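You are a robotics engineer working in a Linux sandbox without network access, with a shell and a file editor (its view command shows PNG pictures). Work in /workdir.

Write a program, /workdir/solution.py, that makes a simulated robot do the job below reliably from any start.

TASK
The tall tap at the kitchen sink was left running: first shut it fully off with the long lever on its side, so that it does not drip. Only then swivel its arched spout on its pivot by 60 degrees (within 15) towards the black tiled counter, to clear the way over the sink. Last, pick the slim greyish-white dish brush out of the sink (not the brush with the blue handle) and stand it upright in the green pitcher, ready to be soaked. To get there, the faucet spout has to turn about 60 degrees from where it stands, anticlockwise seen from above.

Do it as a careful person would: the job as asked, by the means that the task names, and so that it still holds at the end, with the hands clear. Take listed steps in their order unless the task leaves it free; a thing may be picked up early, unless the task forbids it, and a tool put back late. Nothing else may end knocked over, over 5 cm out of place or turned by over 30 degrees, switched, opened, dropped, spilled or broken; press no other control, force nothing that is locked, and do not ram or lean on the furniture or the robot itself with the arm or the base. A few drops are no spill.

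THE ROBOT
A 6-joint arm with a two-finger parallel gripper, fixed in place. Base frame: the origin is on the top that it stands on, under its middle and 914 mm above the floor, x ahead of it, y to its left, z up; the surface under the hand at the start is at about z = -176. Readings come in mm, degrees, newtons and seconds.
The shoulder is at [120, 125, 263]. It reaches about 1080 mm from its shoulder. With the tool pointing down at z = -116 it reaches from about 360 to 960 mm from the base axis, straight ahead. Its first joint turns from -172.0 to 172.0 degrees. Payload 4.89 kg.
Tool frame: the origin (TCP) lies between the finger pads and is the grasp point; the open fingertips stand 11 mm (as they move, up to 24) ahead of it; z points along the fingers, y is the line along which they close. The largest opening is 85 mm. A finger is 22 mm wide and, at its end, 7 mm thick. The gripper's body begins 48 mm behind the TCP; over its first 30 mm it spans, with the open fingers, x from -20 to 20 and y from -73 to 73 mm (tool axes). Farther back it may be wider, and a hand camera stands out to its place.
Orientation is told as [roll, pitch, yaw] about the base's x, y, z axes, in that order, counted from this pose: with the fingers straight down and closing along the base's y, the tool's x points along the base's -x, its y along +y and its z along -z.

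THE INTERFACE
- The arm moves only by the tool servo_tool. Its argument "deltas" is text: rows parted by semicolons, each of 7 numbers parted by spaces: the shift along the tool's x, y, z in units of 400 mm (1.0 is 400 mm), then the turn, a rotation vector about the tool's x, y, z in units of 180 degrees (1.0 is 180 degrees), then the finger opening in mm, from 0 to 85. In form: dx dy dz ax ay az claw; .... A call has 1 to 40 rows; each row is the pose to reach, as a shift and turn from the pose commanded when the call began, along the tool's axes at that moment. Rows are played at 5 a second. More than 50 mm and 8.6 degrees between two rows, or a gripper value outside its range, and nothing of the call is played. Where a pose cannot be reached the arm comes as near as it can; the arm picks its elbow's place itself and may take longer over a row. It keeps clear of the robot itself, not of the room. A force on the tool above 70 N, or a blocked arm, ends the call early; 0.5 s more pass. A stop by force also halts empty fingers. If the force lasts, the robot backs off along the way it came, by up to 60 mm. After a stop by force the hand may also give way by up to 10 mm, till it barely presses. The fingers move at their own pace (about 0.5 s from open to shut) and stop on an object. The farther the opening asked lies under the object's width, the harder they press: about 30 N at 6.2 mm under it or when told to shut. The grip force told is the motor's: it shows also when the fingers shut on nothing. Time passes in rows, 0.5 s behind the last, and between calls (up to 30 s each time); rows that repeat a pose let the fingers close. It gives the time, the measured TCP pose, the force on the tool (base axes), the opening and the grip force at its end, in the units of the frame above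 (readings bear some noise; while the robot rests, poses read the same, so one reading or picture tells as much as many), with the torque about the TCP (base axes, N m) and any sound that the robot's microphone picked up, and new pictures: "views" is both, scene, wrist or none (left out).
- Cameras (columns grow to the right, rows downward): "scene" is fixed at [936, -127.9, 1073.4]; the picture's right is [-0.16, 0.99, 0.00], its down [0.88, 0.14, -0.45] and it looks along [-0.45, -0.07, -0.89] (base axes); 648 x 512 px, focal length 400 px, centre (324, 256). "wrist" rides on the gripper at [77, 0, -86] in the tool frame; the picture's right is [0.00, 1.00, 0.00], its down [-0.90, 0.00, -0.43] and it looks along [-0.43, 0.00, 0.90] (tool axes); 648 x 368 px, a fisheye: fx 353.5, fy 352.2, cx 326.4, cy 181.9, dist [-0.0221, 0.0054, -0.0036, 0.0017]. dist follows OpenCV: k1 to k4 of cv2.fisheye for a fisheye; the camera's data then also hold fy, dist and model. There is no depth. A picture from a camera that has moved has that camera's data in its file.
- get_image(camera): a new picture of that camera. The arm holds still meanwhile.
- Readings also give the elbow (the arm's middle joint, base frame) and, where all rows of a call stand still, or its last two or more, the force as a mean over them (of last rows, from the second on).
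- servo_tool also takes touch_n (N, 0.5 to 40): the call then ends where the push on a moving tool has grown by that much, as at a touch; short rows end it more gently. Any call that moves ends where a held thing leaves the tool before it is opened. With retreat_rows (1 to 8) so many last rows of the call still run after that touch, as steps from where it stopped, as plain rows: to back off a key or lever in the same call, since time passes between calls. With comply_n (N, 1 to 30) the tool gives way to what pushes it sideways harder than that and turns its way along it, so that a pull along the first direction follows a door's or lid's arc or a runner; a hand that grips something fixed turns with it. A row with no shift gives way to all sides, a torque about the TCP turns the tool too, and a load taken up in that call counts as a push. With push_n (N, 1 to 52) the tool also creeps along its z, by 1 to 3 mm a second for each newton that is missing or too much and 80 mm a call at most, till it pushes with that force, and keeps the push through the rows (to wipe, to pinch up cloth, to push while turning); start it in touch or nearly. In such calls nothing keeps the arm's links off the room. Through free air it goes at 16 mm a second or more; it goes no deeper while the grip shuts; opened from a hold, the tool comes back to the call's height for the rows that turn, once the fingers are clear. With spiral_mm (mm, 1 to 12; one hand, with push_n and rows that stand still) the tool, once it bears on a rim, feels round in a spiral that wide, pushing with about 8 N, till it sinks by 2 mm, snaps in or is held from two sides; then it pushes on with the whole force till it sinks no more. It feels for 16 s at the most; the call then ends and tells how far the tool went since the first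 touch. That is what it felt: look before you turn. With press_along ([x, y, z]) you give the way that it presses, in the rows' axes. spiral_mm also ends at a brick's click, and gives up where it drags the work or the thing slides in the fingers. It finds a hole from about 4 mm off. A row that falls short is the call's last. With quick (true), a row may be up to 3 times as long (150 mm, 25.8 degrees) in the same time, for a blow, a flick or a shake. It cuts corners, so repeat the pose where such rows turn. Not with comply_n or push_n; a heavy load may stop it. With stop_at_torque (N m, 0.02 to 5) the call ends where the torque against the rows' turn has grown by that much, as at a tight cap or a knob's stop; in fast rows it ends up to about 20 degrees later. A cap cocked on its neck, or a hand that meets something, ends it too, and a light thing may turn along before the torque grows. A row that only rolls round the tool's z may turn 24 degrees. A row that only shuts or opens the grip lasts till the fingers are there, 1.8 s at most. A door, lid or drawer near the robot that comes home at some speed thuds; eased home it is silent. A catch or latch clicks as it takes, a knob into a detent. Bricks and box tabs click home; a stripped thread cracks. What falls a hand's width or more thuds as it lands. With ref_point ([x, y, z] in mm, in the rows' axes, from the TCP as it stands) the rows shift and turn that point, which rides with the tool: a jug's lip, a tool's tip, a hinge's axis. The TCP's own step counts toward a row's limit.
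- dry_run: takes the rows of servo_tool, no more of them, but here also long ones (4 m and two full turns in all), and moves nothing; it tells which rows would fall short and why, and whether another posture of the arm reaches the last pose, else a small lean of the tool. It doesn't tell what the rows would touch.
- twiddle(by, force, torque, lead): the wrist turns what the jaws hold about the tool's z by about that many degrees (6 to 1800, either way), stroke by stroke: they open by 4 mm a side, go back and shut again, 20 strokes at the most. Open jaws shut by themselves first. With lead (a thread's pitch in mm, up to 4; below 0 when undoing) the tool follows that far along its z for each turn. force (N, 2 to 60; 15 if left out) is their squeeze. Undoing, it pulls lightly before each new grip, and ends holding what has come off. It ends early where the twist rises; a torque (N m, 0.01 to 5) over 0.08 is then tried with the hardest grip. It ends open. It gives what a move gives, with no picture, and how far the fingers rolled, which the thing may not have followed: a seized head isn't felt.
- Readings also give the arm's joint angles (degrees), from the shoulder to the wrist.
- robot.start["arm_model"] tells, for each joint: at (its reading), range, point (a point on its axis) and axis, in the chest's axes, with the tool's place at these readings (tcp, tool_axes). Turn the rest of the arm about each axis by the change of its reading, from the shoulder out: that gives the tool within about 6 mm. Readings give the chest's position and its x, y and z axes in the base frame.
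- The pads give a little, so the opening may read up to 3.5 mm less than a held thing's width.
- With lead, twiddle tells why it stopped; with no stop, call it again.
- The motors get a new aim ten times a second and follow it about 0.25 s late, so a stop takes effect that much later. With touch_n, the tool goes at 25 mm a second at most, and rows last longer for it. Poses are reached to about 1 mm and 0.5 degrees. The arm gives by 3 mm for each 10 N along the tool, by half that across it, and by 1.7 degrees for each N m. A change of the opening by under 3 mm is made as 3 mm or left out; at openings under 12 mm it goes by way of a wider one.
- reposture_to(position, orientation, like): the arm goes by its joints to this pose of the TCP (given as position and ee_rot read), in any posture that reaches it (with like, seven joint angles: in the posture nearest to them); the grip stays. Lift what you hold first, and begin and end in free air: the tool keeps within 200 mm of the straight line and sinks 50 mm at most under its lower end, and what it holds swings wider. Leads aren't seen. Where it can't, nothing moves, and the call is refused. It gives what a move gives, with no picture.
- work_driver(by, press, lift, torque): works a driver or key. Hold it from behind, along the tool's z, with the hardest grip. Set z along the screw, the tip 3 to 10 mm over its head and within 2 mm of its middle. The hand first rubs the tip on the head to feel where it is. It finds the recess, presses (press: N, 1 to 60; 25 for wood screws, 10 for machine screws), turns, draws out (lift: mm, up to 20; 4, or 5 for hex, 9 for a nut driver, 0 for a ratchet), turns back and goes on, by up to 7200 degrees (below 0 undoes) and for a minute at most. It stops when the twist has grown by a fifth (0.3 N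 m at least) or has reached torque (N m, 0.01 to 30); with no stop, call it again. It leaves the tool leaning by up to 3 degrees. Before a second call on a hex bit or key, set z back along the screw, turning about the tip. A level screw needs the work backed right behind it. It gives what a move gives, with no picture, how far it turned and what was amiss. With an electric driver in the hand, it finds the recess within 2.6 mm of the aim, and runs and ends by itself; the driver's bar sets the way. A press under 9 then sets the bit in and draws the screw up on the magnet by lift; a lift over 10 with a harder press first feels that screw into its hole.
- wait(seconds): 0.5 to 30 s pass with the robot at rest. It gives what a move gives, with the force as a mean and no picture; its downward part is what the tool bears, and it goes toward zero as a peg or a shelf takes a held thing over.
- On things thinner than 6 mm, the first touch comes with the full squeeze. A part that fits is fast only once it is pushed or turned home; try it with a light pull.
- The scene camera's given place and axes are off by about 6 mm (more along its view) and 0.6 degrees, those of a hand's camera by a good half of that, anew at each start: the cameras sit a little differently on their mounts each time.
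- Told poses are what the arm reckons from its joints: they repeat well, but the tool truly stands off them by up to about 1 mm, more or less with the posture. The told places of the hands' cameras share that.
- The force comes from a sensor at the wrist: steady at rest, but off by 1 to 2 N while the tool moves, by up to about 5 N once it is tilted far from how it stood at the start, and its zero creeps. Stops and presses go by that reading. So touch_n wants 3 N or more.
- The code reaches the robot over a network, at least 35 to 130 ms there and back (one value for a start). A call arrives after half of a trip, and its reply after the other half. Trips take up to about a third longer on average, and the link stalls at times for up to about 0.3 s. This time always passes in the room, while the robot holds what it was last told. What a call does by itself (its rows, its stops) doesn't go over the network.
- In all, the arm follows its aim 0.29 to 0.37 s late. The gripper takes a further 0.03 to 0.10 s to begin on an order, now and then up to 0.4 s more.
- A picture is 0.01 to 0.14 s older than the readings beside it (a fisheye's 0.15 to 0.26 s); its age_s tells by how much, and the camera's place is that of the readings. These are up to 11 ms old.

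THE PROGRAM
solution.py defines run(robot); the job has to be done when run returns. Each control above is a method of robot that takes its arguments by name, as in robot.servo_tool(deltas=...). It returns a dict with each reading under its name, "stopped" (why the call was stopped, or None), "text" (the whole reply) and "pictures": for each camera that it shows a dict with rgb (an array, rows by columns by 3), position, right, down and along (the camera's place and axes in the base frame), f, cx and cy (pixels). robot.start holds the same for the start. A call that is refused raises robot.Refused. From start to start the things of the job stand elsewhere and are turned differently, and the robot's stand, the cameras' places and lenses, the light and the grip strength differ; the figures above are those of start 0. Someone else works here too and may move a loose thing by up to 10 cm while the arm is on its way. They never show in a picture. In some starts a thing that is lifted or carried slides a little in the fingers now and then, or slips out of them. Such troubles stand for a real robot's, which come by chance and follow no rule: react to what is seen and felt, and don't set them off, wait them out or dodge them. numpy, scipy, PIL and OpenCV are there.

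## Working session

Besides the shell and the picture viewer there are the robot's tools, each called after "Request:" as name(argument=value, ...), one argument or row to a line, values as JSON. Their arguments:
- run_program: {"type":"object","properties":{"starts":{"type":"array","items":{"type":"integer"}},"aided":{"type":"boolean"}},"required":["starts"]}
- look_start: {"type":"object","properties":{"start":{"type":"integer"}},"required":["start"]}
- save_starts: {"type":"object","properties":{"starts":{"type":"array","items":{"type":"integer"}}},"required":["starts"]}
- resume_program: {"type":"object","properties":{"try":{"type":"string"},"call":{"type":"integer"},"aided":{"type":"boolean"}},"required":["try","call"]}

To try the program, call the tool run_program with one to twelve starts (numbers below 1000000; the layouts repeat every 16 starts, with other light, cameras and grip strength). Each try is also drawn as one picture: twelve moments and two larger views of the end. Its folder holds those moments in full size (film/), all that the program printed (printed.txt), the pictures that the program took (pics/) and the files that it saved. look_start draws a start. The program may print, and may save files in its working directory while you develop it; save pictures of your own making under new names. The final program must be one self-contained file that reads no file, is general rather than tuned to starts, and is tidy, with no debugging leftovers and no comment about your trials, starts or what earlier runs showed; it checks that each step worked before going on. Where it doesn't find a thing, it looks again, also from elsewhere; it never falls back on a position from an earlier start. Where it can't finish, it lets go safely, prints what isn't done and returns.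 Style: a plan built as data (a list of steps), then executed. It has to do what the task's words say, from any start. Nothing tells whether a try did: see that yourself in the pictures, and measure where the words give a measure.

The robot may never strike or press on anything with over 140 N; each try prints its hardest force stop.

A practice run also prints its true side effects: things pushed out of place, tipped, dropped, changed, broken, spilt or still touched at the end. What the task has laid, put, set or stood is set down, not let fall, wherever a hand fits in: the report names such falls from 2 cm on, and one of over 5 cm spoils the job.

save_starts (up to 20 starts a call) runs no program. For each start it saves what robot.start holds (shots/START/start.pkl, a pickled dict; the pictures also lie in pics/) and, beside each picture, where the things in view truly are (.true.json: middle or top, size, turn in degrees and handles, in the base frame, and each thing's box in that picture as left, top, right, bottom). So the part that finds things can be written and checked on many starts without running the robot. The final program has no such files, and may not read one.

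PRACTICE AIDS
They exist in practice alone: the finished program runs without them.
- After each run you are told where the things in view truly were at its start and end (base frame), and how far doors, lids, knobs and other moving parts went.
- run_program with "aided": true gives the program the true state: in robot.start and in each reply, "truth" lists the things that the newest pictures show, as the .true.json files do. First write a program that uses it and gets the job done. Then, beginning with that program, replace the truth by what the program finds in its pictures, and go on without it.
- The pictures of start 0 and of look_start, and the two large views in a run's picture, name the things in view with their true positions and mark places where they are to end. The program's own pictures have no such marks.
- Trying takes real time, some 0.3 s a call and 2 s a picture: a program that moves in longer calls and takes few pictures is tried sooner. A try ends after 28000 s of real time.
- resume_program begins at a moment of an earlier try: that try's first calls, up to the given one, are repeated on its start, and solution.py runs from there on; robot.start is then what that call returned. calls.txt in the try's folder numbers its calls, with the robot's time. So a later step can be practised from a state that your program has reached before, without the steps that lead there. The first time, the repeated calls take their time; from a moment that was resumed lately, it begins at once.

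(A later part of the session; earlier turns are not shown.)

```bash
cd /workdir/dev; cat parts/10_geometry.py parts/20_shapes.py parts/40_arm.py parts/50_motion.py
```

```text
from collections import namedtuple

import cv2
import numpy as np
from scipy import ndimage
from scipy.spatial.distance import cdist
from scipy.spatial.transform import Rotation

X, Y, Z = np.eye(3)
DOWN = np.diag([-1.0, 1.0, -1.0])


def note(*a): print(*a)


class Trouble(Exception):
    """A step could not be done or could not be confirmed."""


# ---------------------------------------------------------------- geometry

def unit(v):
    v = np.asarray(v, float)
    return v / np.maximum(np.linalg.norm(v, axis=-1, keepdims=True), 1e-9)


def spin(axis, degrees):
    """Rotation matrix about a unit axis."""
    return cv2.Rodrigues(np.asarray(axis, float) * np.radians(degrees))[0]


def turn_between(a, b):
    """Rotation vector (degrees, in the axes a) that takes the axes a to the axes b."""
    return Rotation.from_matrix(a.T @ b).as_rotvec(degrees=True)


def tool_axes(z, towards_x):
    """Tool axes with the fingers along z and the hand camera on the side of towards_x."""
    z = unit(z)
    x = unit(towards_x - np.dot(towards_x, z) * z)
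    return np.stack([x, np.cross(z, x), z], axis=1)


def heading(azimuth, dip=0.0):
    """Unit vector at an azimuth from x, dipping below the horizontal (degrees)."""
    a, d = np.radians([azimuth, dip])
    return np.array([np.cos(a) * np.cos(d), np.sin(a) * np.cos(d), -np.sin(d)])


def balls(knots, step=20.0):
    """Spheres (x, y, z, radius) along a tube given by its knots (x, y, z, radius)."""
    knots = np.asarray(knots, float)
    return np.vstack([np.linspace(a, b, int(np.linalg.norm((b - a)[:3]) / step) + 2)
                      for a, b in zip(knots, knots[1:])])


def placed(spheres, axes, origin):
    """Spheres or knots, turned by the axes and shifted to the origin."""
    spheres = np.asarray(spheres, float)
    return np.c_[spheres[:, :3] @ axes.T + origin, spheres[:, 3]]


# ---------------------------------------------------------------- shapes
# The shapes are given in the sink's own frame (mm): the origin lies under the spout's
# pivot, x runs along the wall away from the black tiles, y from the wall over the basin.

RIM_Z = 4.0
RIM = (-400.0, 437.0, -66.0, 449.0)          # steel top: x from, to, y from, to
BASIN = (-343.0, 399.0, 50.0, 407.0)         # its opening
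TILES_X = -421.0
COUNTER_Y = 497.0
PLANTS_Y, PLANTS_Z = -5.0, 690.0             # how far the plants on the sill reach out and up
DRAIN = np.array([30.0, 210.0, -186.0])
LEVER_PIVOT = np.array([0.0, 0.0, 75.0])     # the lever turns about x and is shut at 0 degrees
LEVER = np.array([(-28, 0, 0, 22), (-66, 0, -5, 23), (-129, 0, 9, 16), (-197, 0, 62, 8)])
ARCH_CENTRE, ARCH_RADIUS = np.array([0.0, 105.0, 295.0]), 105.0
SPOUT = np.array([(0, 0, 135, 13.5)]
                 + [(*(ARCH_CENTRE + ARCH_RADIUS * heading(-90, -arc)), 13.5) for arc in np.linspace(0, 155, 12)]
                 + [(0, 247, 232, 24)])
TAP_BODY = [(0, 0, 5, 30), (0, 0, 110, 28)]
SMALL_TAP = [(-296, -10, 0, 18), (-296, -10, 100, 8), (-296, -10, 235, 7), (-293, 15, 282, 7),
             (-289, 60, 296, 7), (-284, 110, 280, 7), (-280, 145, 232, 7)]
SOAP = [(265, -10, 5, 42), (270, -10, 145, 35)]
FIXTURES = np.vstack([balls(TAP_BODY), balls(SMALL_TAP, 10), balls(SOAP)])
FAR = 3000.0
BLOCKS = np.array([                                          # lowest and highest corner
    [(-FAR, BASIN[3] - 4, -FAR), (FAR, COUNTER_Y + 10, RIM_Z)],  # the counter round the basin
    [(-FAR, -FAR, -FAR), (FAR, BASIN[2] + 4, RIM_Z)],
    [(-FAR, -FAR, -FAR), (BASIN[0] + 4, COUNTER_Y + 10, RIM_Z)],
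    [(BASIN[1] - 4, -FAR, -FAR), (FAR, FAR, RIM_Z)],
    [(-FAR, -FAR, -FAR), (FAR, -66, 102)],                   # backsplash
    [(-FAR, -FAR, -FAR), (FAR, -78, FAR)],                   # wall and window
    [(-FAR, -FAR, 200), (FAR, -62, 310)],                    # moulding
    [(-FAR, -FAR, 280), (FAR, -20, 310)],                    # sill
    [(-FAR, -FAR, 310), (FAR, PLANTS_Y, PLANTS_Z)],          # its plants
])
BASIN_LID = np.array([[(-FAR, -FAR, -FAR), (FAR, COUNTER_Y, RIM_Z)]])    # covers whatever is in the basin


def lever_knots(angle):
    return placed(LEVER, spin(X, angle), LEVER_PIVOT)


def spout_knots(angle):
    return placed(SPOUT, spin(Z, angle), 0.0)


def in_basin(point):
    return BASIN[0] < point[0] < BASIN[1] and BASIN[2] < point[1] < BASIN[3]


def floor_height(points):
    """The basin's floor, which falls from its walls to the drain."""
    low, high = np.reshape(BASIN, (2, 2)).T
    way = points[..., :2] - DRAIN[:2]
    return DRAIN[2] + 10 * np.max(np.maximum(way / (high - DRAIN[:2]), way / (low - DRAIN[:2])), axis=-1)


PITCHER_BODY = [(0, 0, -40, 47), (0, 0, -105, 62), (0, 0, -130, 58)]
PITCHER_HANDLE = [(62, 0, -24, 8), (80, 0, -28, 8), (104, 0, -65, 8), (92, 0, -110, 8), (70, 0, -122, 8)]
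PITCHER_RIM, PITCHER_TOP, PITCHER_FLOOR = 51.0, 4.0, -167.0
BRUSH_LENGTH, HEAD_LENGTH, ROD_RADIUS, HEAD_WIDTH, HEAD_OFFSET = 269.0, 54.0, 6.0, 27.0, 8.0


# ---------------------------------------------------------------- the arm

WRIST_TO_TCP = 242.0
CAMERA_IN_TOOL = np.array([77.0, 0.0, -86.0])
CAMERA_AXES = tool_axes([-0.43, 0.0, 0.90], X)
STAND = np.vstack([balls([(-74, -162, 100, 24), (-74, -162, 1100, 24)], 30),
                   balls([(60, 0, 100, 75), (60, 0, 290, 65)], 40)])


def hand_spheres(opening, held=None):
    """The wrist, the gripper, its camera and the brush that it may hold, in the tool's frame."""
    half = opening / 2
    tip = 24 - 13 * (opening / 85) ** 2
    tubes = [[(0, 0, -262, 41), (0, 0, -100, 40), (0, 0, -72, 24)],
             [(40, 0, -118, 9), (83, 0, -100, 22)],
             [(-44, 0, -108, 19), (-44, 0, -84, 19)]]
    for side in (-1, 1):
        finger = [(35, -82, 8), (54.5 + 0.2 * half, -63 - 0.53 * half, 9), (half + 23, tip - 52, 9),
                  (half + 7, tip - 40, 7), (half + 6.5, tip - 10, 6.5), (half + 3.5, tip - 4, 4)]
        tubes += [[(edge, side * y, z, radius) for y, z, radius in finger] for edge in (-7, 7)]
        tubes.append([(0, side * 16, -72, 20), (0, side * (half + 10), tip - 52, 16)])
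    return np.vstack([balls(tube, 12) for tube in tubes] + ([held.spheres] if held else []))


class Arm:
    """Kinematics and rough shape of the arm in its usual posture (elbow up), in the base frame."""

    MOVING = [0, 1, 3, 4, 5, 6]
    EASY = np.array([(-180, 180), (-180, 180), (12, 180), (20, 250), (15, 140), (-180, 180)])    # clear of itself

    def __init__(self, start):
        model, chest = start["arm_model"], np.array(start["chest position"])
        limits, points, axes = (np.array(model[key], float)[self.MOVING] for key in ("range", "point", "axis"))
        self.lowest, self.highest = np.clip(limits + [3, -3], self.EASY[:, :1], self.EASY[:, 1:]).T
        self.base = points[0] + chest
        self.aside = (points[5] - points[0]) @ axes[1]
        self.upper, self.fore = np.linalg.norm(np.cross(np.diff(points[1:4], axis=0), axes[1]), axis=1)
        self.wrist = (points[4] - points[5]) @ axes[4]

    def chain(self, joints):
        """The elbow, the wrist's bend and centre (in the arm's plane), its normal and the tool's axes."""
        swing, lift, elbow, pitch, bend, roll = joints
        left, link = heading(swing + 90), heading(swing, lift + elbow - pitch)
        steps = [self.upper * heading(swing, lift - 90), self.fore * heading(swing, lift + elbow - 90),
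                 self.wrist * link]
        axes = tool_axes(spin(link, -bend) @ left, -link) @ spin(Z, roll)
        return self.base + np.cumsum(steps, axis=0), left, axes

    def forward(self, joints):
        points, left, axes = self.chain(joints)
        return points[2] + self.aside * left + WRIST_TO_TCP * axes[:, 2], axes

    def inverse(self, position, axes):
        """Joint angles for a pose, or None if it is out of easy reach."""
        x, _, z = axes.T
        centre = position - WRIST_TO_TCP * z - self.base
        swing = np.degrees(np.arctan2(centre[1], centre[0])
                           - np.arcsin(min(1.0, self.aside / np.hypot(*centre[:2]))))
        ahead, left = heading(swing), heading(swing + 90)
        link = unit(np.cross(z, left))
        out, up = (centre - self.wrist * link) @ np.c_[ahead, Z]
        elbow = np.arccos(np.clip((out ** 2 + up ** 2 - self.upper ** 2 - self.fore ** 2)
                                  / (2 * self.upper * self.fore), -1, 1))
        lift = np.arctan2(out, up) - np.arctan2(self.fore * np.sin(elbow), self.upper + self.fore * np.cos(elbow))
        pitch = (lift + elbow - np.arctan2(-link[2], link @ ahead) + 1.3) % (2 * np.pi) - 1.3
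        roll = np.arctan2(np.cross(x, link) @ z, -link @ x)
        joints = np.r_[swing, np.degrees([lift, elbow, pitch, np.arccos(z @ left), roll])]
        return joints if np.all((joints > self.lowest) & (joints < self.highest)) else None

    def links(self, joints):
        """Spheres round the links: the upper arm with the elbow, and the forearm with the wrist."""
        (elbow, bend, centre), left, _ = self.chain(joints)
        extra = (centre - bend) / 10

        def link(a, b, radius, count):
            return np.c_[a + np.outer(np.linspace(0, 1, count), b - a), np.full(count, radius)]

        upper = [link(self.base + 138 * left, elbow + 138 * left, 58, 10), link(elbow + 147 * left, elbow, 60, 5)]
        lower = [link(elbow, bend - 22 * left, 50, 20), link(bend, bend + 127 * left, 41, 8),
                 link(bend - extra + self.aside * left, centre + extra + self.aside * left, 41, 7)]
        return np.vstack(upper), np.vstack(lower)


# ---------------------------------------------------------------- moving and looking
# A pose is a pair (position, axes). The poses below are in the sink's frame.

def gaps_to_blocks(spheres, blocks):
    outside = np.maximum(blocks[:, 0] - spheres[:, None, :3], spheres[:, None, :3] - blocks[:, 1])
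    distance = np.linalg.norm(np.maximum(outside, 0), axis=2) + np.minimum(outside.max(axis=2), 0)
    return np.min(distance - spheres[:, 3:], axis=0)


def gap_between(spheres, others):
    return np.min(cdist(spheres[:, :3], others[:, :3]) - spheres[:, 3:] - others[:, 3], initial=FAR)


def span(start, end):
    """How far two poses lie apart in mm, with a degree counted as 5 mm."""
    return max(np.linalg.norm(end[0] - start[0]), 5 * np.linalg.norm(turn_between(start[1], end[1])))


def between(start, end, step):
    """Poses on the straight way from one pose to another, the first left out."""
    rotation, count = turn_between(start[1], end[1]), int(span(start, end) / step) + 1
    return [(start[0] + (end[0] - start[0]) * part, start[1] @ spin(rotation, part))
            for part in np.arange(1, count + 1) / count]


def through(stops, step):
    """Poses on the straight ways from stop to stop."""
    return [stops[0]] + [pose for a, b in zip(stops, stops[1:]) for pose in between(a, b, step)]


def shifted(pose, shift):
    return pose[0] + shift, pose[1]


def backed(pose, distance):
    return shifted(pose, -distance * pose[1][:, 2])


def looking(eye, target, camera_side):
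    """The pose that puts the hand camera at the eye, aimed at the target."""
    axes = tool_axes(np.subtract(target, eye), np.asarray(camera_side, float)) @ CAMERA_AXES.T
    return eye - axes @ CAMERA_IN_TOOL, axes


class Rig:
    """The robot in the kitchen: what is known of the room, moves that keep clear of it, and pictures."""

    def __init__(self, robot):
        self.robot, self.reading, self.arm = robot, robot.start, Arm(robot.start)
        self.opening, self.aim = 85.0, self.tool     # as last commanded
        self.first_views = [self.view(name, picture) for name, picture in robot.start["pictures"].items()]
        self.kitchen, self.agreement = Kitchen(), 0.0
        self.spout_start = self.pitcher = None
        self.brush = None                            # as it lies in the basin
        self.held = None                             # the brush in the tool's frame
        self.standing = False                        # whether the brush was seen standing in the pitcher

    @property
    def joints(self):
        return np.array(self.reading["joint angles"])[Arm.MOVING]

    @property
    def tool(self):
        """The tool's pose in the base frame."""
        turn = Rotation.from_euler("xyz", self.reading["ee_rot"], degrees=True).as_matrix()
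        return np.array(self.reading["position"], float), turn @ DOWN

    @property
    def pose(self):
        return self.from_base(self.tool)

    def from_base(self, pose):
        origin, frame = self.kitchen.frame()
        return frame.T @ (pose[0] - origin), frame.T @ pose[1]

    def to_base(self, pose):
        origin, frame = self.kitchen.frame()
        return frame @ pose[0] + origin, frame @ pose[1]

    def solve(self, pose):
        return self.arm.inverse(*self.to_base(pose))

    def view(self, name, picture, held=None):
        position, axes = self.tool
        hand = placed(hand_spheres(self.reading["opening"], held), axes, position)
        return View(name, picture, self.tool, np.vstack([hand, *self.arm.links(self.joints), STAND]))

    def look(self, name="wrist"):
        """A new picture, taken once the arm has come to rest."""
        self.wait()
        return self.view(name, self.robot.get_image(camera=name)["pictures"][name], self.held)

    def gaps(self, poses, opening=None, touching=None, loaded=True, over_basin=False):
        """Pose by pose, the gap to each part of the room; the hand may meet the part that it is touching."""
        origin, frame = self.kitchen.frame()
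        hand = hand_spheres(self.opening if opening is None else opening, self.held if loaded else None)
        blocks = np.vstack([BLOCKS, BASIN_LID]) if over_basin else BLOCKS
        things = {"fixtures": FIXTURES, "spout": balls(spout_knots(self.kitchen.spout), 10),
                  "lever": balls(lever_knots(self.kitchen.lever), 10),
                  "stand": placed(STAND, frame.T, -frame.T @ origin),
                  "pitcher": self.pitcher.spheres if self.pitcher else np.zeros((0, 4))}
        before = None
        for position, axes in poses:
            joints = self.solve((position, axes))
            if joints is None or before is not None and np.abs(joints - before).max() > 120:
                yield np.array([-np.inf])
                return
            upper, lower = (placed(part, frame.T, -frame.T @ origin) for part in self.arm.links(joints))
            limb, before = np.vstack([lower, placed(hand, axes, position)]), joints
            yield np.r_[gaps_to_blocks(limb, blocks), gap_between(upper, things["spout"]),
                        [gap_between(lower if name == touching else limb, thing) for name, thing in things.items()]]

    def clearance(self, poses, needed=0.0, give_up=-np.inf, **how):
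        """By how much the gaps on the way through these poses exceed the needed ones, at the least."""
        least = np.inf
        for gaps in self.gaps(poses, **how):
            least = min(least, np.min(gaps - needed))
            if least <= give_up:
                break
        return least

    def roomiest(self, options, way_of, wanted, least=3.0, allowed=lambda option: True, **how):
        """The first option whose way has the wanted gap, or else the one with the widest; None if none has room."""
        best, widest = None, least
        for option in options:
            gap = self.clearance(way_of(option), give_up=widest, **how)
            if gap > widest and allowed(option):
                best, widest = option, gap
            if widest >= wanted:
                break
        note('roomiest %.0f' % widest, best if isinstance(best, tuple) and np.isscalar(best[0]) else '')
        return best

    def deltas(self, poses):
        """Poses as rows of shifts and turns from the commanded pose; the turns run on past half a circle."""
        (origin, frame), rows, last = self.from_base(self.aim), [], np.zeros(3)
        for position, axes in poses:
            turn = turn_between(frame, axes)
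            last = min(turn, turn - 360 * unit(turn), key=lambda option: np.linalg.norm(option - last))
            rows.append(np.r_[frame.T @ (position - origin) / 400, last / 180, self.opening])
        return "; ".join(" ".join(f"{value:.6f}" for value in row) for row in rows)

    def reaches(self, way):
        """Whether the robot would follow this way from where it is, without the arm meeting its own stand."""
        return not self.robot.dry_run(deltas=self.deltas(way[:40])).get("would fall short")

    def play(self, poses, opening=None, **options):
        """Plays poses as rows, one call's worth at a time; gives the reason of a stop, if any."""
        self.opening = self.opening if opening is None else opening
        poses = [*poses, poses[-1]]
        for first in range(0, len(poses), 40):
            part = poses[first:first + 40]
            self.reading = self.robot.servo_tool(deltas=self.deltas(part), **options)
            if self.reading["stopped"] or np.linalg.norm(self.pose[0] - part[-1][0]) > 20:
                self.aim = self.tool
                return self.reading["stopped"] or "it fell short"
            self.aim = self.to_base(part[-1])
        return None

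    def wait(self):
        self.reading = self.robot.wait(seconds=0.5)

    def set_opening(self, opening):
        """Moves the fingers alone, and gives the opening at which they come to rest."""
        self.play([self.from_base(self.aim)] * 3, opening)
        return self.reading["opening"]

    def follow(self, way, opening=None):
        """Plays a way through free air, and checks that the hand got to its end."""
        stopped = self.play(way, opening)
        if not stopped and np.linalg.norm(self.pose[0] - way[-1][0]) > 1.5:
            self.wait()
            self.aim = self.tool
            if np.linalg.norm(self.pose[0] - way[-1][0]) > 1.5:
                stopped = self.play(way[-1:])
        if stopped or np.linalg.norm(self.pose[0] - way[-1][0]) > 6:
            raise Trouble(f"the hand did not get where it was sent ({stopped or 'it fell short'})")

    def move(self, *goals, step=25.0):
        """Moves through free air along straight lines."""
        self.follow(through([self.pose, *goals], step)[1:])

    def feel(self, *goals, step, force):
        """Moves along straight lines until the tool is pushed with that force; tells whether it was."""
        return bool(self.play(through([self.pose, *goals], step)[1:], touch_n=force))

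    def rise(self):
        """Lifts the hand and what it holds straight out of the basin."""
        position, axes = self.pose
        hand = placed(hand_spheres(self.opening, self.held), axes, position)
        missing = RIM_Z + 35 - np.min(hand[:, 2] - hand[:, 3])
        if missing > 15:
            self.move(shifted(self.pose, missing * Z), step=20.0)

    def swing(self, start, end, step=34.0):
        """Poses on the way on which all joints turn evenly, the first left out."""
        first, last = self.solve(start), self.solve(end)
        if first is None or last is None:
            return between(start, end, step)

        def at(part):
            return self.from_base(self.arm.forward(first + (last - first) * part))

        parts = np.linspace(0, 1, 9)
        rough = [at(part) for part in parts]
        rows = np.cumsum([0] + [span(a, b) for a, b in zip(rough, rough[1:])]) / step
        marks = np.linspace(0, rows[-1], int(rows[-1]) + 2)[1:-1]
        return [at(part) for part in np.interp(marks, rows, parts)] + [end]

    def travel(self, goal, opening=None):
        """Goes to a pose by a way that keeps well clear of everything, or at least as clear as its ends are."""
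        self.rise()
        start, how = self.pose, dict(opening=opening, over_basin=True)
        needed = 35.0
        for end in (start, goal):
            gaps = next(self.gaps([end], **how))
            needed = np.minimum(needed, gaps) if np.isfinite(gaps[0]) else needed
        shifts = (120 * Y, 120 * Z, 90 * (X + Y), 150 * (Y + Z), 250 * Z, 150 * X)
        leaving, arriving = ([[]] + [[shifted(end, shift)] for shift in shifts] for end in (start, goal))
        routes = [[start, *stops, goal] for stops in sorted((a + b for a in leaving for b in arriving), key=len)]
        ways = ([pose for a, b in zip(route, route[1:]) for pose in self.swing(a, b)] for route in routes)
        way = self.roomiest(ways, list, wanted=-0.5, least=-25.0, allowed=self.reaches, needed=needed, **how)
        if way is None or self.clearance(way, np.minimum(needed, 8.0), **how) < -4:
            raise Trouble("there is no clear way for the arm")
        self.follow(way, opening)

    def views_from(self, lookouts):
        """A picture from each of these poses that the hand can get to."""
        for lookout in lookouts:
            try:
                self.travel(lookout, None if self.held else 85)
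            except Trouble as trouble:
                print(f"a lookout is left out: {trouble}")
            else:
                yield self.look()
```

```bash
cd /workdir/dev; cat parts/30_views.py parts/60_tap.py
```

```text
# ---------------------------------------------------------------- pictures

class View:
    """One picture with its camera, and a mask of what the robot itself does not hide."""

    def __init__(self, name, picture, tool, robot_spheres):
        self.name, self.lens, self.tool = name, picture, tool
        self.origin = tool[0] + tool[1] @ CAMERA_IN_TOOL if name == "wrist" else np.array(picture["position"])
        self.axes = unit([picture["right"], picture["down"], picture["along"]]).T
        self.rgb = np.asarray(picture["rgb"], np.float32)
        red, green, blue = np.moveaxis(self.rgb, 2, 0)
        self.colour = np.dstack([(red + green + blue) / 3, red - blue, 2 * green - red - blue])
        self.free = np.zeros(red.shape, np.uint8)
        self.free[3:-3, 3:-3] = 1
        local = (robot_spheres[:, :3] - self.origin) @ self.axes
        for centre, radius in zip(local, robot_spheres[:, 3]):
            distance = np.linalg.norm(centre)
            if centre[2] > max(radius, 0.4 * distance):
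                size = picture["f"] * (radius + 4) / (distance if name == "wrist" else centre[2])
                cv2.circle(self.free, np.int32(self.pixels(centre)), int(size) + 4, 0, -1)

    def pixels(self, local):
        """Pixel places of points given in the camera's axes."""
        lens = self.lens
        x, y, z = np.moveaxis(local, -1, 0)
        if lens.get("model") == "fisheye":
            radius = np.hypot(x, y) + 1e-9
            angle = np.minimum(np.arctan2(radius, z), 1.4)
            scale = angle * np.polyval([*lens["dist"][::-1], 1.0], angle ** 2) / radius
        else:
            scale = 1 / np.maximum(z, 1.0)
        return np.stack([lens["cx"] + lens["f"] * x * scale,
                         lens["cy"] + lens.get("fy", lens["f"]) * y * scale], axis=-1)


def sample(image, pixels, border=cv2.BORDER_REPLICATE):
    """Values of an image at pixel places of any shape."""
    flat = np.clip(pixels.reshape(-1, 2), -1e4, 1e4).astype(np.float32)
    padded = np.vstack([flat, np.zeros((-len(flat) % 1024, 2), np.float32)]).reshape(-1, 1024, 2)
    values = cv2.remap(image, padded, None, cv2.INTER_LINEAR, borderMode=border)
    return values.reshape(-1, *image.shape[2:])[:len(flat)].reshape(pixels.shape[:-1] + image.shape[2:])


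def flat_grid(x_from, x_to, y_from, y_to, step, z):
    """Points of a level plane, as rows along y and columns along x."""
    xs, ys = np.meshgrid(np.arange(x_from, x_to, step), np.arange(y_from, y_to, step))
    return np.dstack([xs, ys, np.full(xs.shape, float(z))])


def tube_outline(knots, eye, step):
    """Points, tangents and outward normals of a tube's two edges as seen from the eye."""
    points, tangents, normals = [], [], []
    for a, b in zip(knots, knots[1:]):
        count = max(1, round(np.linalg.norm((b - a)[:3]) / step))
        middle = a + np.outer((np.arange(count) + 0.5) / count, b - a)
        side = unit(np.cross((b - a)[:3], middle[:, :3] - eye))
        for normal in (side, -side):
            points.append(middle[:, :3] + normal * middle[:, 3:])
            tangents.append(unit((b - a)[:3] + normal * (b - a)[3]))
            normals.append(normal)
    return np.vstack(points), np.vstack(tangents), np.vstack(normals)


def straight_outline(start, end, outward, step=25.0):
    """Points, tangents and outward normals of a straight edge."""
    start, end = np.array(start, float), np.array(end, float)
    points = np.linspace(start, end, int(np.linalg.norm(end - start) / step) + 1)
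    return points, np.tile(unit(end - start), (len(points), 1)), np.tile(outward, (len(points), 1))


def sink_edges():
    """The sink's straight edges, each with the change of colour expected across it."""
    x0, x1, _, y1 = RIM
    bx0, bx1, by0, by1 = BASIN
    warmer, either = (0.0, 1.0, 0.0), None
    return [
        (straight_outline((x0 + 15, y1, RIM_Z), (x1 - 15, y1, RIM_Z), Y), warmer),
        (straight_outline((x0, 40, RIM_Z), (x0, y1 - 15, RIM_Z), -X), warmer),
        (straight_outline((x1, 60, RIM_Z), (x1, y1 - 15, RIM_Z), X), warmer),
        (straight_outline((TILES_X, -40, 0), (TILES_X, COUNTER_Y - 20, 0), X), (0.5, 0.8, 0.0)),
        (straight_outline((bx0 + 50, by1, RIM_Z), (bx1 - 50, by1, RIM_Z), Y), either),
        (straight_outline((bx0 + 50, by0, RIM_Z), (bx1 - 50, by0, RIM_Z), -Y), either),
        (straight_outline((bx0, by0 + 50, RIM_Z), (bx0, by1 - 50, RIM_Z), -X), either),
        (straight_outline((bx1, by0 + 50, RIM_Z), (bx1, by1 - 50, RIM_Z), X), either),
    ]


def hand_camera_shift(views):
    """How far the hand camera sits from its told place, from the pads of the wide open fingers."""
    edges = []
    for side in (-1, 1):
        inner, steel, outer = side * 42.6, side * 43.9, side * 50.0
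        edges += [straight_outline((11, steel, -23), (11, steel, 8), side * Y, 3),
                  straight_outline((11, steel + side, -26.5), (11, outer - side, -26.5), Z, 1),
                  straight_outline((11, steel + side, 9.3), (11, outer - side, 9.3), Z, 1),
                  straight_outline((-11, inner, -22), (-11, inner, 6), -X, 3),
                  straight_outline((-6, inner, 11), (6, inner, 11), Z, 3)]
    points, _, normals = (np.vstack(part) for part in zip(*edges))
    shift = np.zeros(3)
    for reach, count in ((11, 23), (1.5, 13)):
        steps = np.linspace(-reach, reach, count)
        shifts = shift + np.stack(np.meshgrid(steps, steps, 1.6 * steps), axis=-1).reshape(-1, 1, 3)
        score = 0
        for view in views:
            tcp, axes = view.tool
            bright, dark = (sample(view.colour[..., 0].copy(), view.pixels(
                ((points + gap * normals) @ axes.T + tcp - view.origin) @ view.axes - shifts))
                for gap in (0.04 * reach + 0.35, -0.04 * reach - 0.35))
            score = score + np.tanh(np.abs(np.log((bright + 10) / (dark + 10))) * 2).mean(axis=1)
        shift = shifts[np.argmax(score), 0]
    return shift


class Kitchen:
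    """Where the sink stands, how its tap is set and how the cameras sit on their mounts.

    All of it is one vector, fitted to the edges seen in the pictures taken so far.
    """

    SINK, ANGLE = slice(0, 4), {"lever": 4, "spout": 5}
    MOUNT = {"wrist": slice(6, 12), "scene": slice(12, 18)}
    SPREAD = np.array([50, 50, 3, 5, 10, 10] + [0.5, 0.5, 1] + [0.35] * 3 + [6, 6, 10] + [0.6] * 3)
    PADS = np.array([0.0, 35.0, 100.0])      # the hand camera's tilt is counted about the pads

    def __init__(self, x=0.0, y=0.0, yaw=0.0, hand_shift=(0.0, 0.0, 0.0)):
        self.state = np.r_[x, y, 0.0, yaw, 45.0, 0.0, hand_shift, np.zeros(9)]
        self.prior = self.state.copy()

    lever = property(lambda self: self.state[self.ANGLE["lever"]])
    spout = property(lambda self: self.state[self.ANGLE["spout"]])

    def frame(self, state=None):
        """Origin and axes of the sink's frame in the robot's base frame."""
        sink = (self.state if state is None else state)[self.SINK]
        return sink[:3], spin(Z, sink[3])

    def camera(self, view, state=None):
        """True place and axes of a view's camera in the sink's frame."""
        state = self.state if state is None else state
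        origin, axes = self.frame(state)
        error = state[self.MOUNT[view.name]]
        tilt = spin(error[3:], 1.0)
        shift = error[:3] + (self.PADS - tilt @ self.PADS if view.name == "wrist" else 0.0)
        return axes.T @ (view.origin + view.axes @ shift - origin), axes.T @ view.axes @ tilt

    def project(self, view, points, state=None):
        eye, axes = self.camera(view, state)
        return view.pixels((points - eye) @ axes)

    def seen(self, view, points, image=None):
        """What a view shows at these points, and whether it shows them at all."""
        pixels = self.project(view, points)
        free = sample(view.free, pixels, cv2.BORDER_CONSTANT) > 0
        return sample(view.colour if image is None else image, pixels), free

    def edge_strength(self, view, outline, change, reach):
        """Edge strength across each point of an outline, every half pixel within the reach."""
        points, tangents, normals = outline
        pixels = self.project(view, points)
        along = unit(self.project(view, points + tangents) - pixels)
        across = along[:, ::-1] * [1, -1]
        across *= np.sign(np.sum(across * (self.project(view, points + normals) - pixels), 1))[:, None]
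        offsets = np.arange(-reach - 1, reach + 1.25, 0.5)
        spots = (pixels[:, None, None] + across[:, None, None] * offsets[:, None, None]
                 + along[:, None, None] * np.arange(-3, 4, 1.5)[:, None])
        profile = sample(view.colour, spots).mean(axis=2)
        slope = profile[:, 4:] - profile[:, :-4]
        strength = (np.linalg.norm(slope * [0.6, 1.0, 1.2], axis=2) if change is None
                    else np.maximum(slope @ change, 0))
        free = sample(view.free, spots[:, [0, -1], 2], cv2.BORDER_CONSTANT).all(axis=1)
        return strength * free[:, None], offsets[2:-2], pixels, across, free

    def outlines(self, view, state, parts):
        """The named parts' outlines in a view, each with its change of colour."""
        eye = self.camera(view, state)[0]
        found = sink_edges() if "sink" in parts else []
        if "lever" in parts:
            found = found + [(tube_outline(lever_knots(state[self.ANGLE["lever"]])[1:], eye, 8.0), None)]
        if "spout" in parts:
            found = found + [(tube_outline(spout_knots(state[self.ANGLE["spout"]]), eye, 16.0), None)]
        return found

    def match(self, view, parts, reach):
        """The nearest strong edge for each outline point: pixel, direction and weight."""
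        rows = []
        for outline, change in self.outlines(view, self.state, parts):
            strength, offsets, pixels, across, free = self.edge_strength(view, outline, change, reach)
            best = np.argmax(strength * np.exp(-0.7 * (offsets / reach) ** 2), axis=1)
            near = np.abs(offsets - offsets[best][:, None]) <= 1.0
            peak = (strength * near) ** 3
            offset = peak @ offsets / (peak.sum(axis=1) + 1e-6)
            weight = np.clip((strength[np.arange(len(best)), best] - 5) / 20, 0, 1)
            rows.append(np.c_[pixels + across * offset[:, None], across, weight, free])
        return np.vstack(rows)

    def misfit(self, view, parts, matches, state):
        points = np.vstack([outline[0] for outline, _ in self.outlines(view, state, parts)])
        return np.sum((self.project(view, points, state) - matches[:, :2]) * matches[:, 2:4], axis=1)

    def fit(self, shown, reaches):
        """Fits the state to (view, parts) pairs; gives the share of the edges that agree."""
        for reach in reaches:
            matches = [self.match(view, parts, reach) for view, parts in shown]
            weight, free = np.vstack(matches)[:, 4:].T

            def misfits(state):
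                return np.concatenate([self.misfit(view, parts, m, state)
                                       for (view, parts), m in zip(shown, matches)])

            error = misfits(self.state)
            slopes = np.stack([(misfits(self.state + step) - error) * 100
                               for step in np.diag(self.SPREAD) / 100], axis=1)
            drift, change = (self.state - self.prior) / self.SPREAD, np.zeros(len(self.SPREAD))
            for scale in np.geomspace(reach / 2, max(0.7, reach / 6), 6):
                trust = 0.1 * weight / (1 + ((error + slopes @ change) / scale) ** 2) ** 2
                change = -np.linalg.solve(slopes.T * trust @ slopes + np.eye(len(change)),
                                          slopes.T * trust @ error + drift)
            self.state = self.state + change * self.SPREAD
        return np.sum(weight * (np.abs(error + slopes @ change) < 1.2)) / (free.sum() + 10)

    def measure_angle(self, view, part, angles):
        """The angle at which the lever's or the spout's outline fits a view best, and how clearly."""
        scores = []
        for angle in angles:
            state = self.state.copy()
            state[self.ANGLE[part]] = angle
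            (outline, _), = self.outlines(view, state, [part])
            strength, _, _, _, free = self.edge_strength(view, outline, None, 0.5)
            scores.append(np.tanh(strength.mean(axis=1) / 25).sum() / (free.sum() + 10))
        return angles[np.argmax(scores)], np.max(scores) - np.median(scores)


def search_sink(views):
    """The likeliest rough places (x, y, yaw) of grey steel framed by wood, with black tiles at one end."""
    step, size, half = 10.0, 1800, 700
    grid = flat_grid(-size, size, -size, size, step, RIM_Z)
    plain = Kitchen()
    wood, black, count = np.zeros((3, *grid.shape[:2]), np.float32)
    for view in views:
        colour, free = plain.seen(view, grid)
        warmth = colour[..., 1] / (colour[..., 0] + 25)
        wood += free * np.clip((warmth - 0.42) / 0.25, -1, 1)
        black += free * np.clip((60 - colour[..., 0]) / 25, -1, 1)
        count += free
    maps = np.dstack([wood, black]) / np.maximum(count, 1)[..., None]

    around, found = flat_grid(-half, half + 1, -half, half + 1, step, 0), []
    for yaw in range(-180, 180, 3):
        x, y, _ = np.moveaxis(around @ spin(Z, yaw), 2, 0)

        def inside(x0, x1, y0, y1):
            return ((x > x0) & (x < x1) & (y > y0) & (y < y1)).astype(np.float32)

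        steel = inside(*RIM)
        frame = inside(TILES_X, RIM[1] + 50, RIM[2] - 50, COUNTER_Y) - steel
        border = steel - inside(RIM[0] + 50, RIM[1] - 50, RIM[2] + 50, RIM[3] - 50)
        tiles = inside(TILES_X - 90, TILES_X, RIM[2], COUNTER_Y - 40)
        steel, frame, border, tiles = (part / part.sum() for part in (steel, frame, border, tiles))
        pattern = np.dstack([frame - (border + steel) / 2, (tiles - frame) / 3])
        _, score, _, (column, row) = cv2.minMaxLoc(cv2.matchTemplate(maps, pattern, cv2.TM_CCORR))
        found.append((score, column * step - size + half, row * step - size + half, yaw))
    return [place for _, *place in sorted(found, reverse=True)[:5]]


def locate_sink(views):
    """The kitchen fitted to these views, and the share of the sink's edges that they confirm."""
    shift, fits = hand_camera_shift([view for view in views if view.name == "wrist"]), []
    for place in search_sink(views):
        kitchen = Kitchen(*place, shift)
        fits.append((kitchen.fit([(view, ["sink"]) for view in views], (14, 10, 6, 4, 3)), kitchen))
    share, kitchen = max(fits, key=lambda fit: fit[0])
    return kitchen, share


# ---------------------------------------------------------------- steps at the tap

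OVER_SINK = [looking((-170, 330, 620), (-20, 170, 0), -X), looking((-60, 400, 640), (0, 190, 0), -Y)]
BESIDE_LEVER = [looking((-130, 260, 400), (-90, 60, 100), X), looking((-100, 300, 420), (-110, 50, 100), X)]
OVER_SPOUT = [looking((-70, 230, 620), (-100, 80, 240), -Y), looking((-60, 300, 580), (-110, 80, 240), X)]
SPOUT_TURN, SPOUT_TOLERANCE = 58.0, 10.0     # stays just short of the pivot's stop
LEVER_TOLERANCE, LEVER_OVERRUN = 2.5, 8.0    # the overrun presses the lever home against its stop


def sidle(rig, shift):
    """Shifts the hand, and swings it away from the camera's mast as far as the arm needs for that."""
    left = heading(rig.joints[0] + 90) @ rig.kitchen.frame()[1]
    for aside in (0, 30, 60, 90, 140, 200):
        way = between(rig.pose, shifted(rig.pose, shift + aside * left), 15)
        if rig.reaches(way):
            return rig.follow(way)


def rise_above_plants(rig):
    sidle(rig, max(PLANTS_Z + 35 - rig.pose[0][2], 0) * Z)


def leave_plants(rig):
    """Frees a hand that stands at the sill: upwards from among the leaves, backwards from their front."""
    position, axes = rig.pose
    hand = placed(hand_spheres(rig.opening), axes, position)
    missing = PLANTS_Y + 30 - np.min(hand[:, 1] - hand[:, 3])
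    if position[1] < PLANTS_Y + 10:
        rise_above_plants(rig)
    elif missing > 0:
        back = -heading(rig.joints[0]) @ rig.kitchen.frame()[1]
        sidle(rig, missing / max(back[1], 0.7) * back)


def find_sink(rig):
    views = list(rig.first_views)
    kitchen, agreement = locate_sink(views)
    for _ in range(3):
        if agreement > 0.5:
            break
        rise_above_plants(rig)
        position, axes = rig.pose
        rig.move((position, axes @ spin(Z, -np.copysign(50, rig.joints[5]))))
        views = [rig.look("wrist"), rig.look("scene")]
        kitchen, agreement = locate_sink(views)
    note('first %.2f' % agreement, kitchen.state)
    if agreement <= 0.5:
        raise Trouble("the sink is not seen")

    rig.kitchen = kitchen
    leave_plants(rig)
    for overview, close_up in zip(OVER_SINK, BESIDE_LEVER):
        rig.travel(overview, 85)
        views += [rig.look("wrist"), rig.look("scene")]
        rig.kitchen, _ = locate_sink(views)
        rig.travel(close_up)
        shown = [(view, ["sink", "spout"]) for view in views] + [(rig.look(), ["sink", "spout", "lever"])]
        rig.agreement, rig.spout_start = rig.kitchen.fit(shown, (6, 4, 3, 2)), rig.kitchen.spout
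        note('fit %.2f' % rig.agreement, rig.kitchen.state)
        if sink_is_found(rig):
            break


def sink_is_found(rig):
    return rig.agreement > 0.6


def read_angle(rig, part, lookouts, angles):
    """Measures the lever's or the spout's angle from the first of these poses that shows it clearly."""
    for view in rig.views_from(lookouts):
        angle, clarity = rig.kitchen.measure_angle(view, part, angles)
        note(part, angle, '%.2f' % clarity)
        if clarity > 0.12:
            rig.kitchen.state[Kitchen.ANGLE[part]] = angle
            return angle
    raise Trouble(f"the {part} is not seen")


def lever_grip(angle, fingers):
    """The pose that pinches the lever near its end, with the hand camera towards the tap."""
    _, _, knee, tip = lever_knots(angle)[:, :3]
    return knee + 0.62 * (tip - knee), tool_axes(fingers, knee - tip)


def lever_exit(grip):
    """The stops on the way from a grip on the lever out past the small tap."""
    return [backed(grip, 60), shifted(backed(grip, 150), 35 * X)]


def shut_tap(rig):
    start = rig.kitchen.lever

    def way(fingers):
        first, last = lever_grip(start, fingers), lever_grip(0, fingers)
        return [backed(pose, 8) for pose in through([*lever_exit(first)[::-1], first, last, *lever_exit(last)], 25)]

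    options = [heading(azimuth, dip) for azimuth in (-78, -80, -76, -82, -74) for dip in (34, 31, 37)]
    fingers = rig.roomiest(options, way, wanted=30, opening=44, touching="lever")
    if fingers is None:
        raise Trouble("there is no room for the hand at the lever")
    near, ready = lever_exit(lever_grip(start, fingers))
    rig.travel(ready, 44)
    rig.move(near)
    try:
        if rig.feel(lever_grip(start, fingers), step=8, force=8):
            raise Trouble("the fingers met something on their way round the lever")
        if rig.set_opening(0) < 12:
            raise Trouble("the lever is not between the fingers")
        # The hand does not turn with the lever, which therefore rolls outwards along the pads.
        angles = np.linspace(start, -LEVER_OVERRUN, int(abs(start + LEVER_OVERRUN) / 2.5) + 2)[1:]
        rig.play([backed(lever_grip(angle, fingers), 0.14 * (start - max(angle, 0))) for angle in angles])
        rig.wait()
    finally:
        rig.set_opening(44)
        rig.move(*lever_exit(rig.pose))


def tap_is_shut(rig):
    return read_angle(rig, "lever", BESIDE_LEVER, np.arange(-10, 55, 0.5)) < LEVER_TOLERANCE


def spout_grip(angle, place, lean):
    """The pose that pinches the spout's arch, so many degrees of arc past its top."""
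    outward = spin(X, -place) @ Z
    along, swivel = np.cross(outward, X), spin(Z, angle)
    return swivel @ (ARCH_CENTRE + (ARCH_RADIUS + 5) * outward), swivel @ spin(along, lean) @ tool_axes(-outward, along)


def swivel_spout(rig):
    start, goal = rig.kitchen.spout, rig.spout_start + SPOUT_TURN
    if abs(goal - start) < 3:
        return

    def way(option, step=15.0):
        arc = [spout_grip(angle, *option) for angle in np.linspace(start, goal, int(abs(goal - start) / step) + 2)]
        return [backed(arc[0], 80), *arc, backed(arc[-1], 40), backed(arc[-1], 80)]

    options = [(place, lean) for lean in (0, 15, -15, 25, -25) for place in (30, 40, 20)]
    option = rig.roomiest(options, way, wanted=40, opening=50, touching="spout")
    if option is None:
        raise Trouble("there is no room for the hand at the spout")
    ready, grip, *arc, _, _ = way(option, step=2.5)
    rig.travel(ready, 50)
    try:
        if rig.feel(grip, step=10, force=8):
            raise Trouble("the fingers met something on their way round the spout")
        if rig.set_opening(0) < 15:
            raise Trouble("the spout is not between the fingers")
        stopped = rig.play(arc)
        if stopped:
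            raise Trouble(f"the spout did not follow ({stopped})")
        rig.kitchen.state[Kitchen.ANGLE["spout"]] = goal
    finally:
        rig.set_opening(50)
        rig.move(backed(rig.pose, 80))


def spout_is_turned(rig):
    return abs(read_angle(rig, "spout", OVER_SPOUT, np.arange(-20, 80, 0.5)) - rig.spout_start - 60) < SPOUT_TOLERANCE
```

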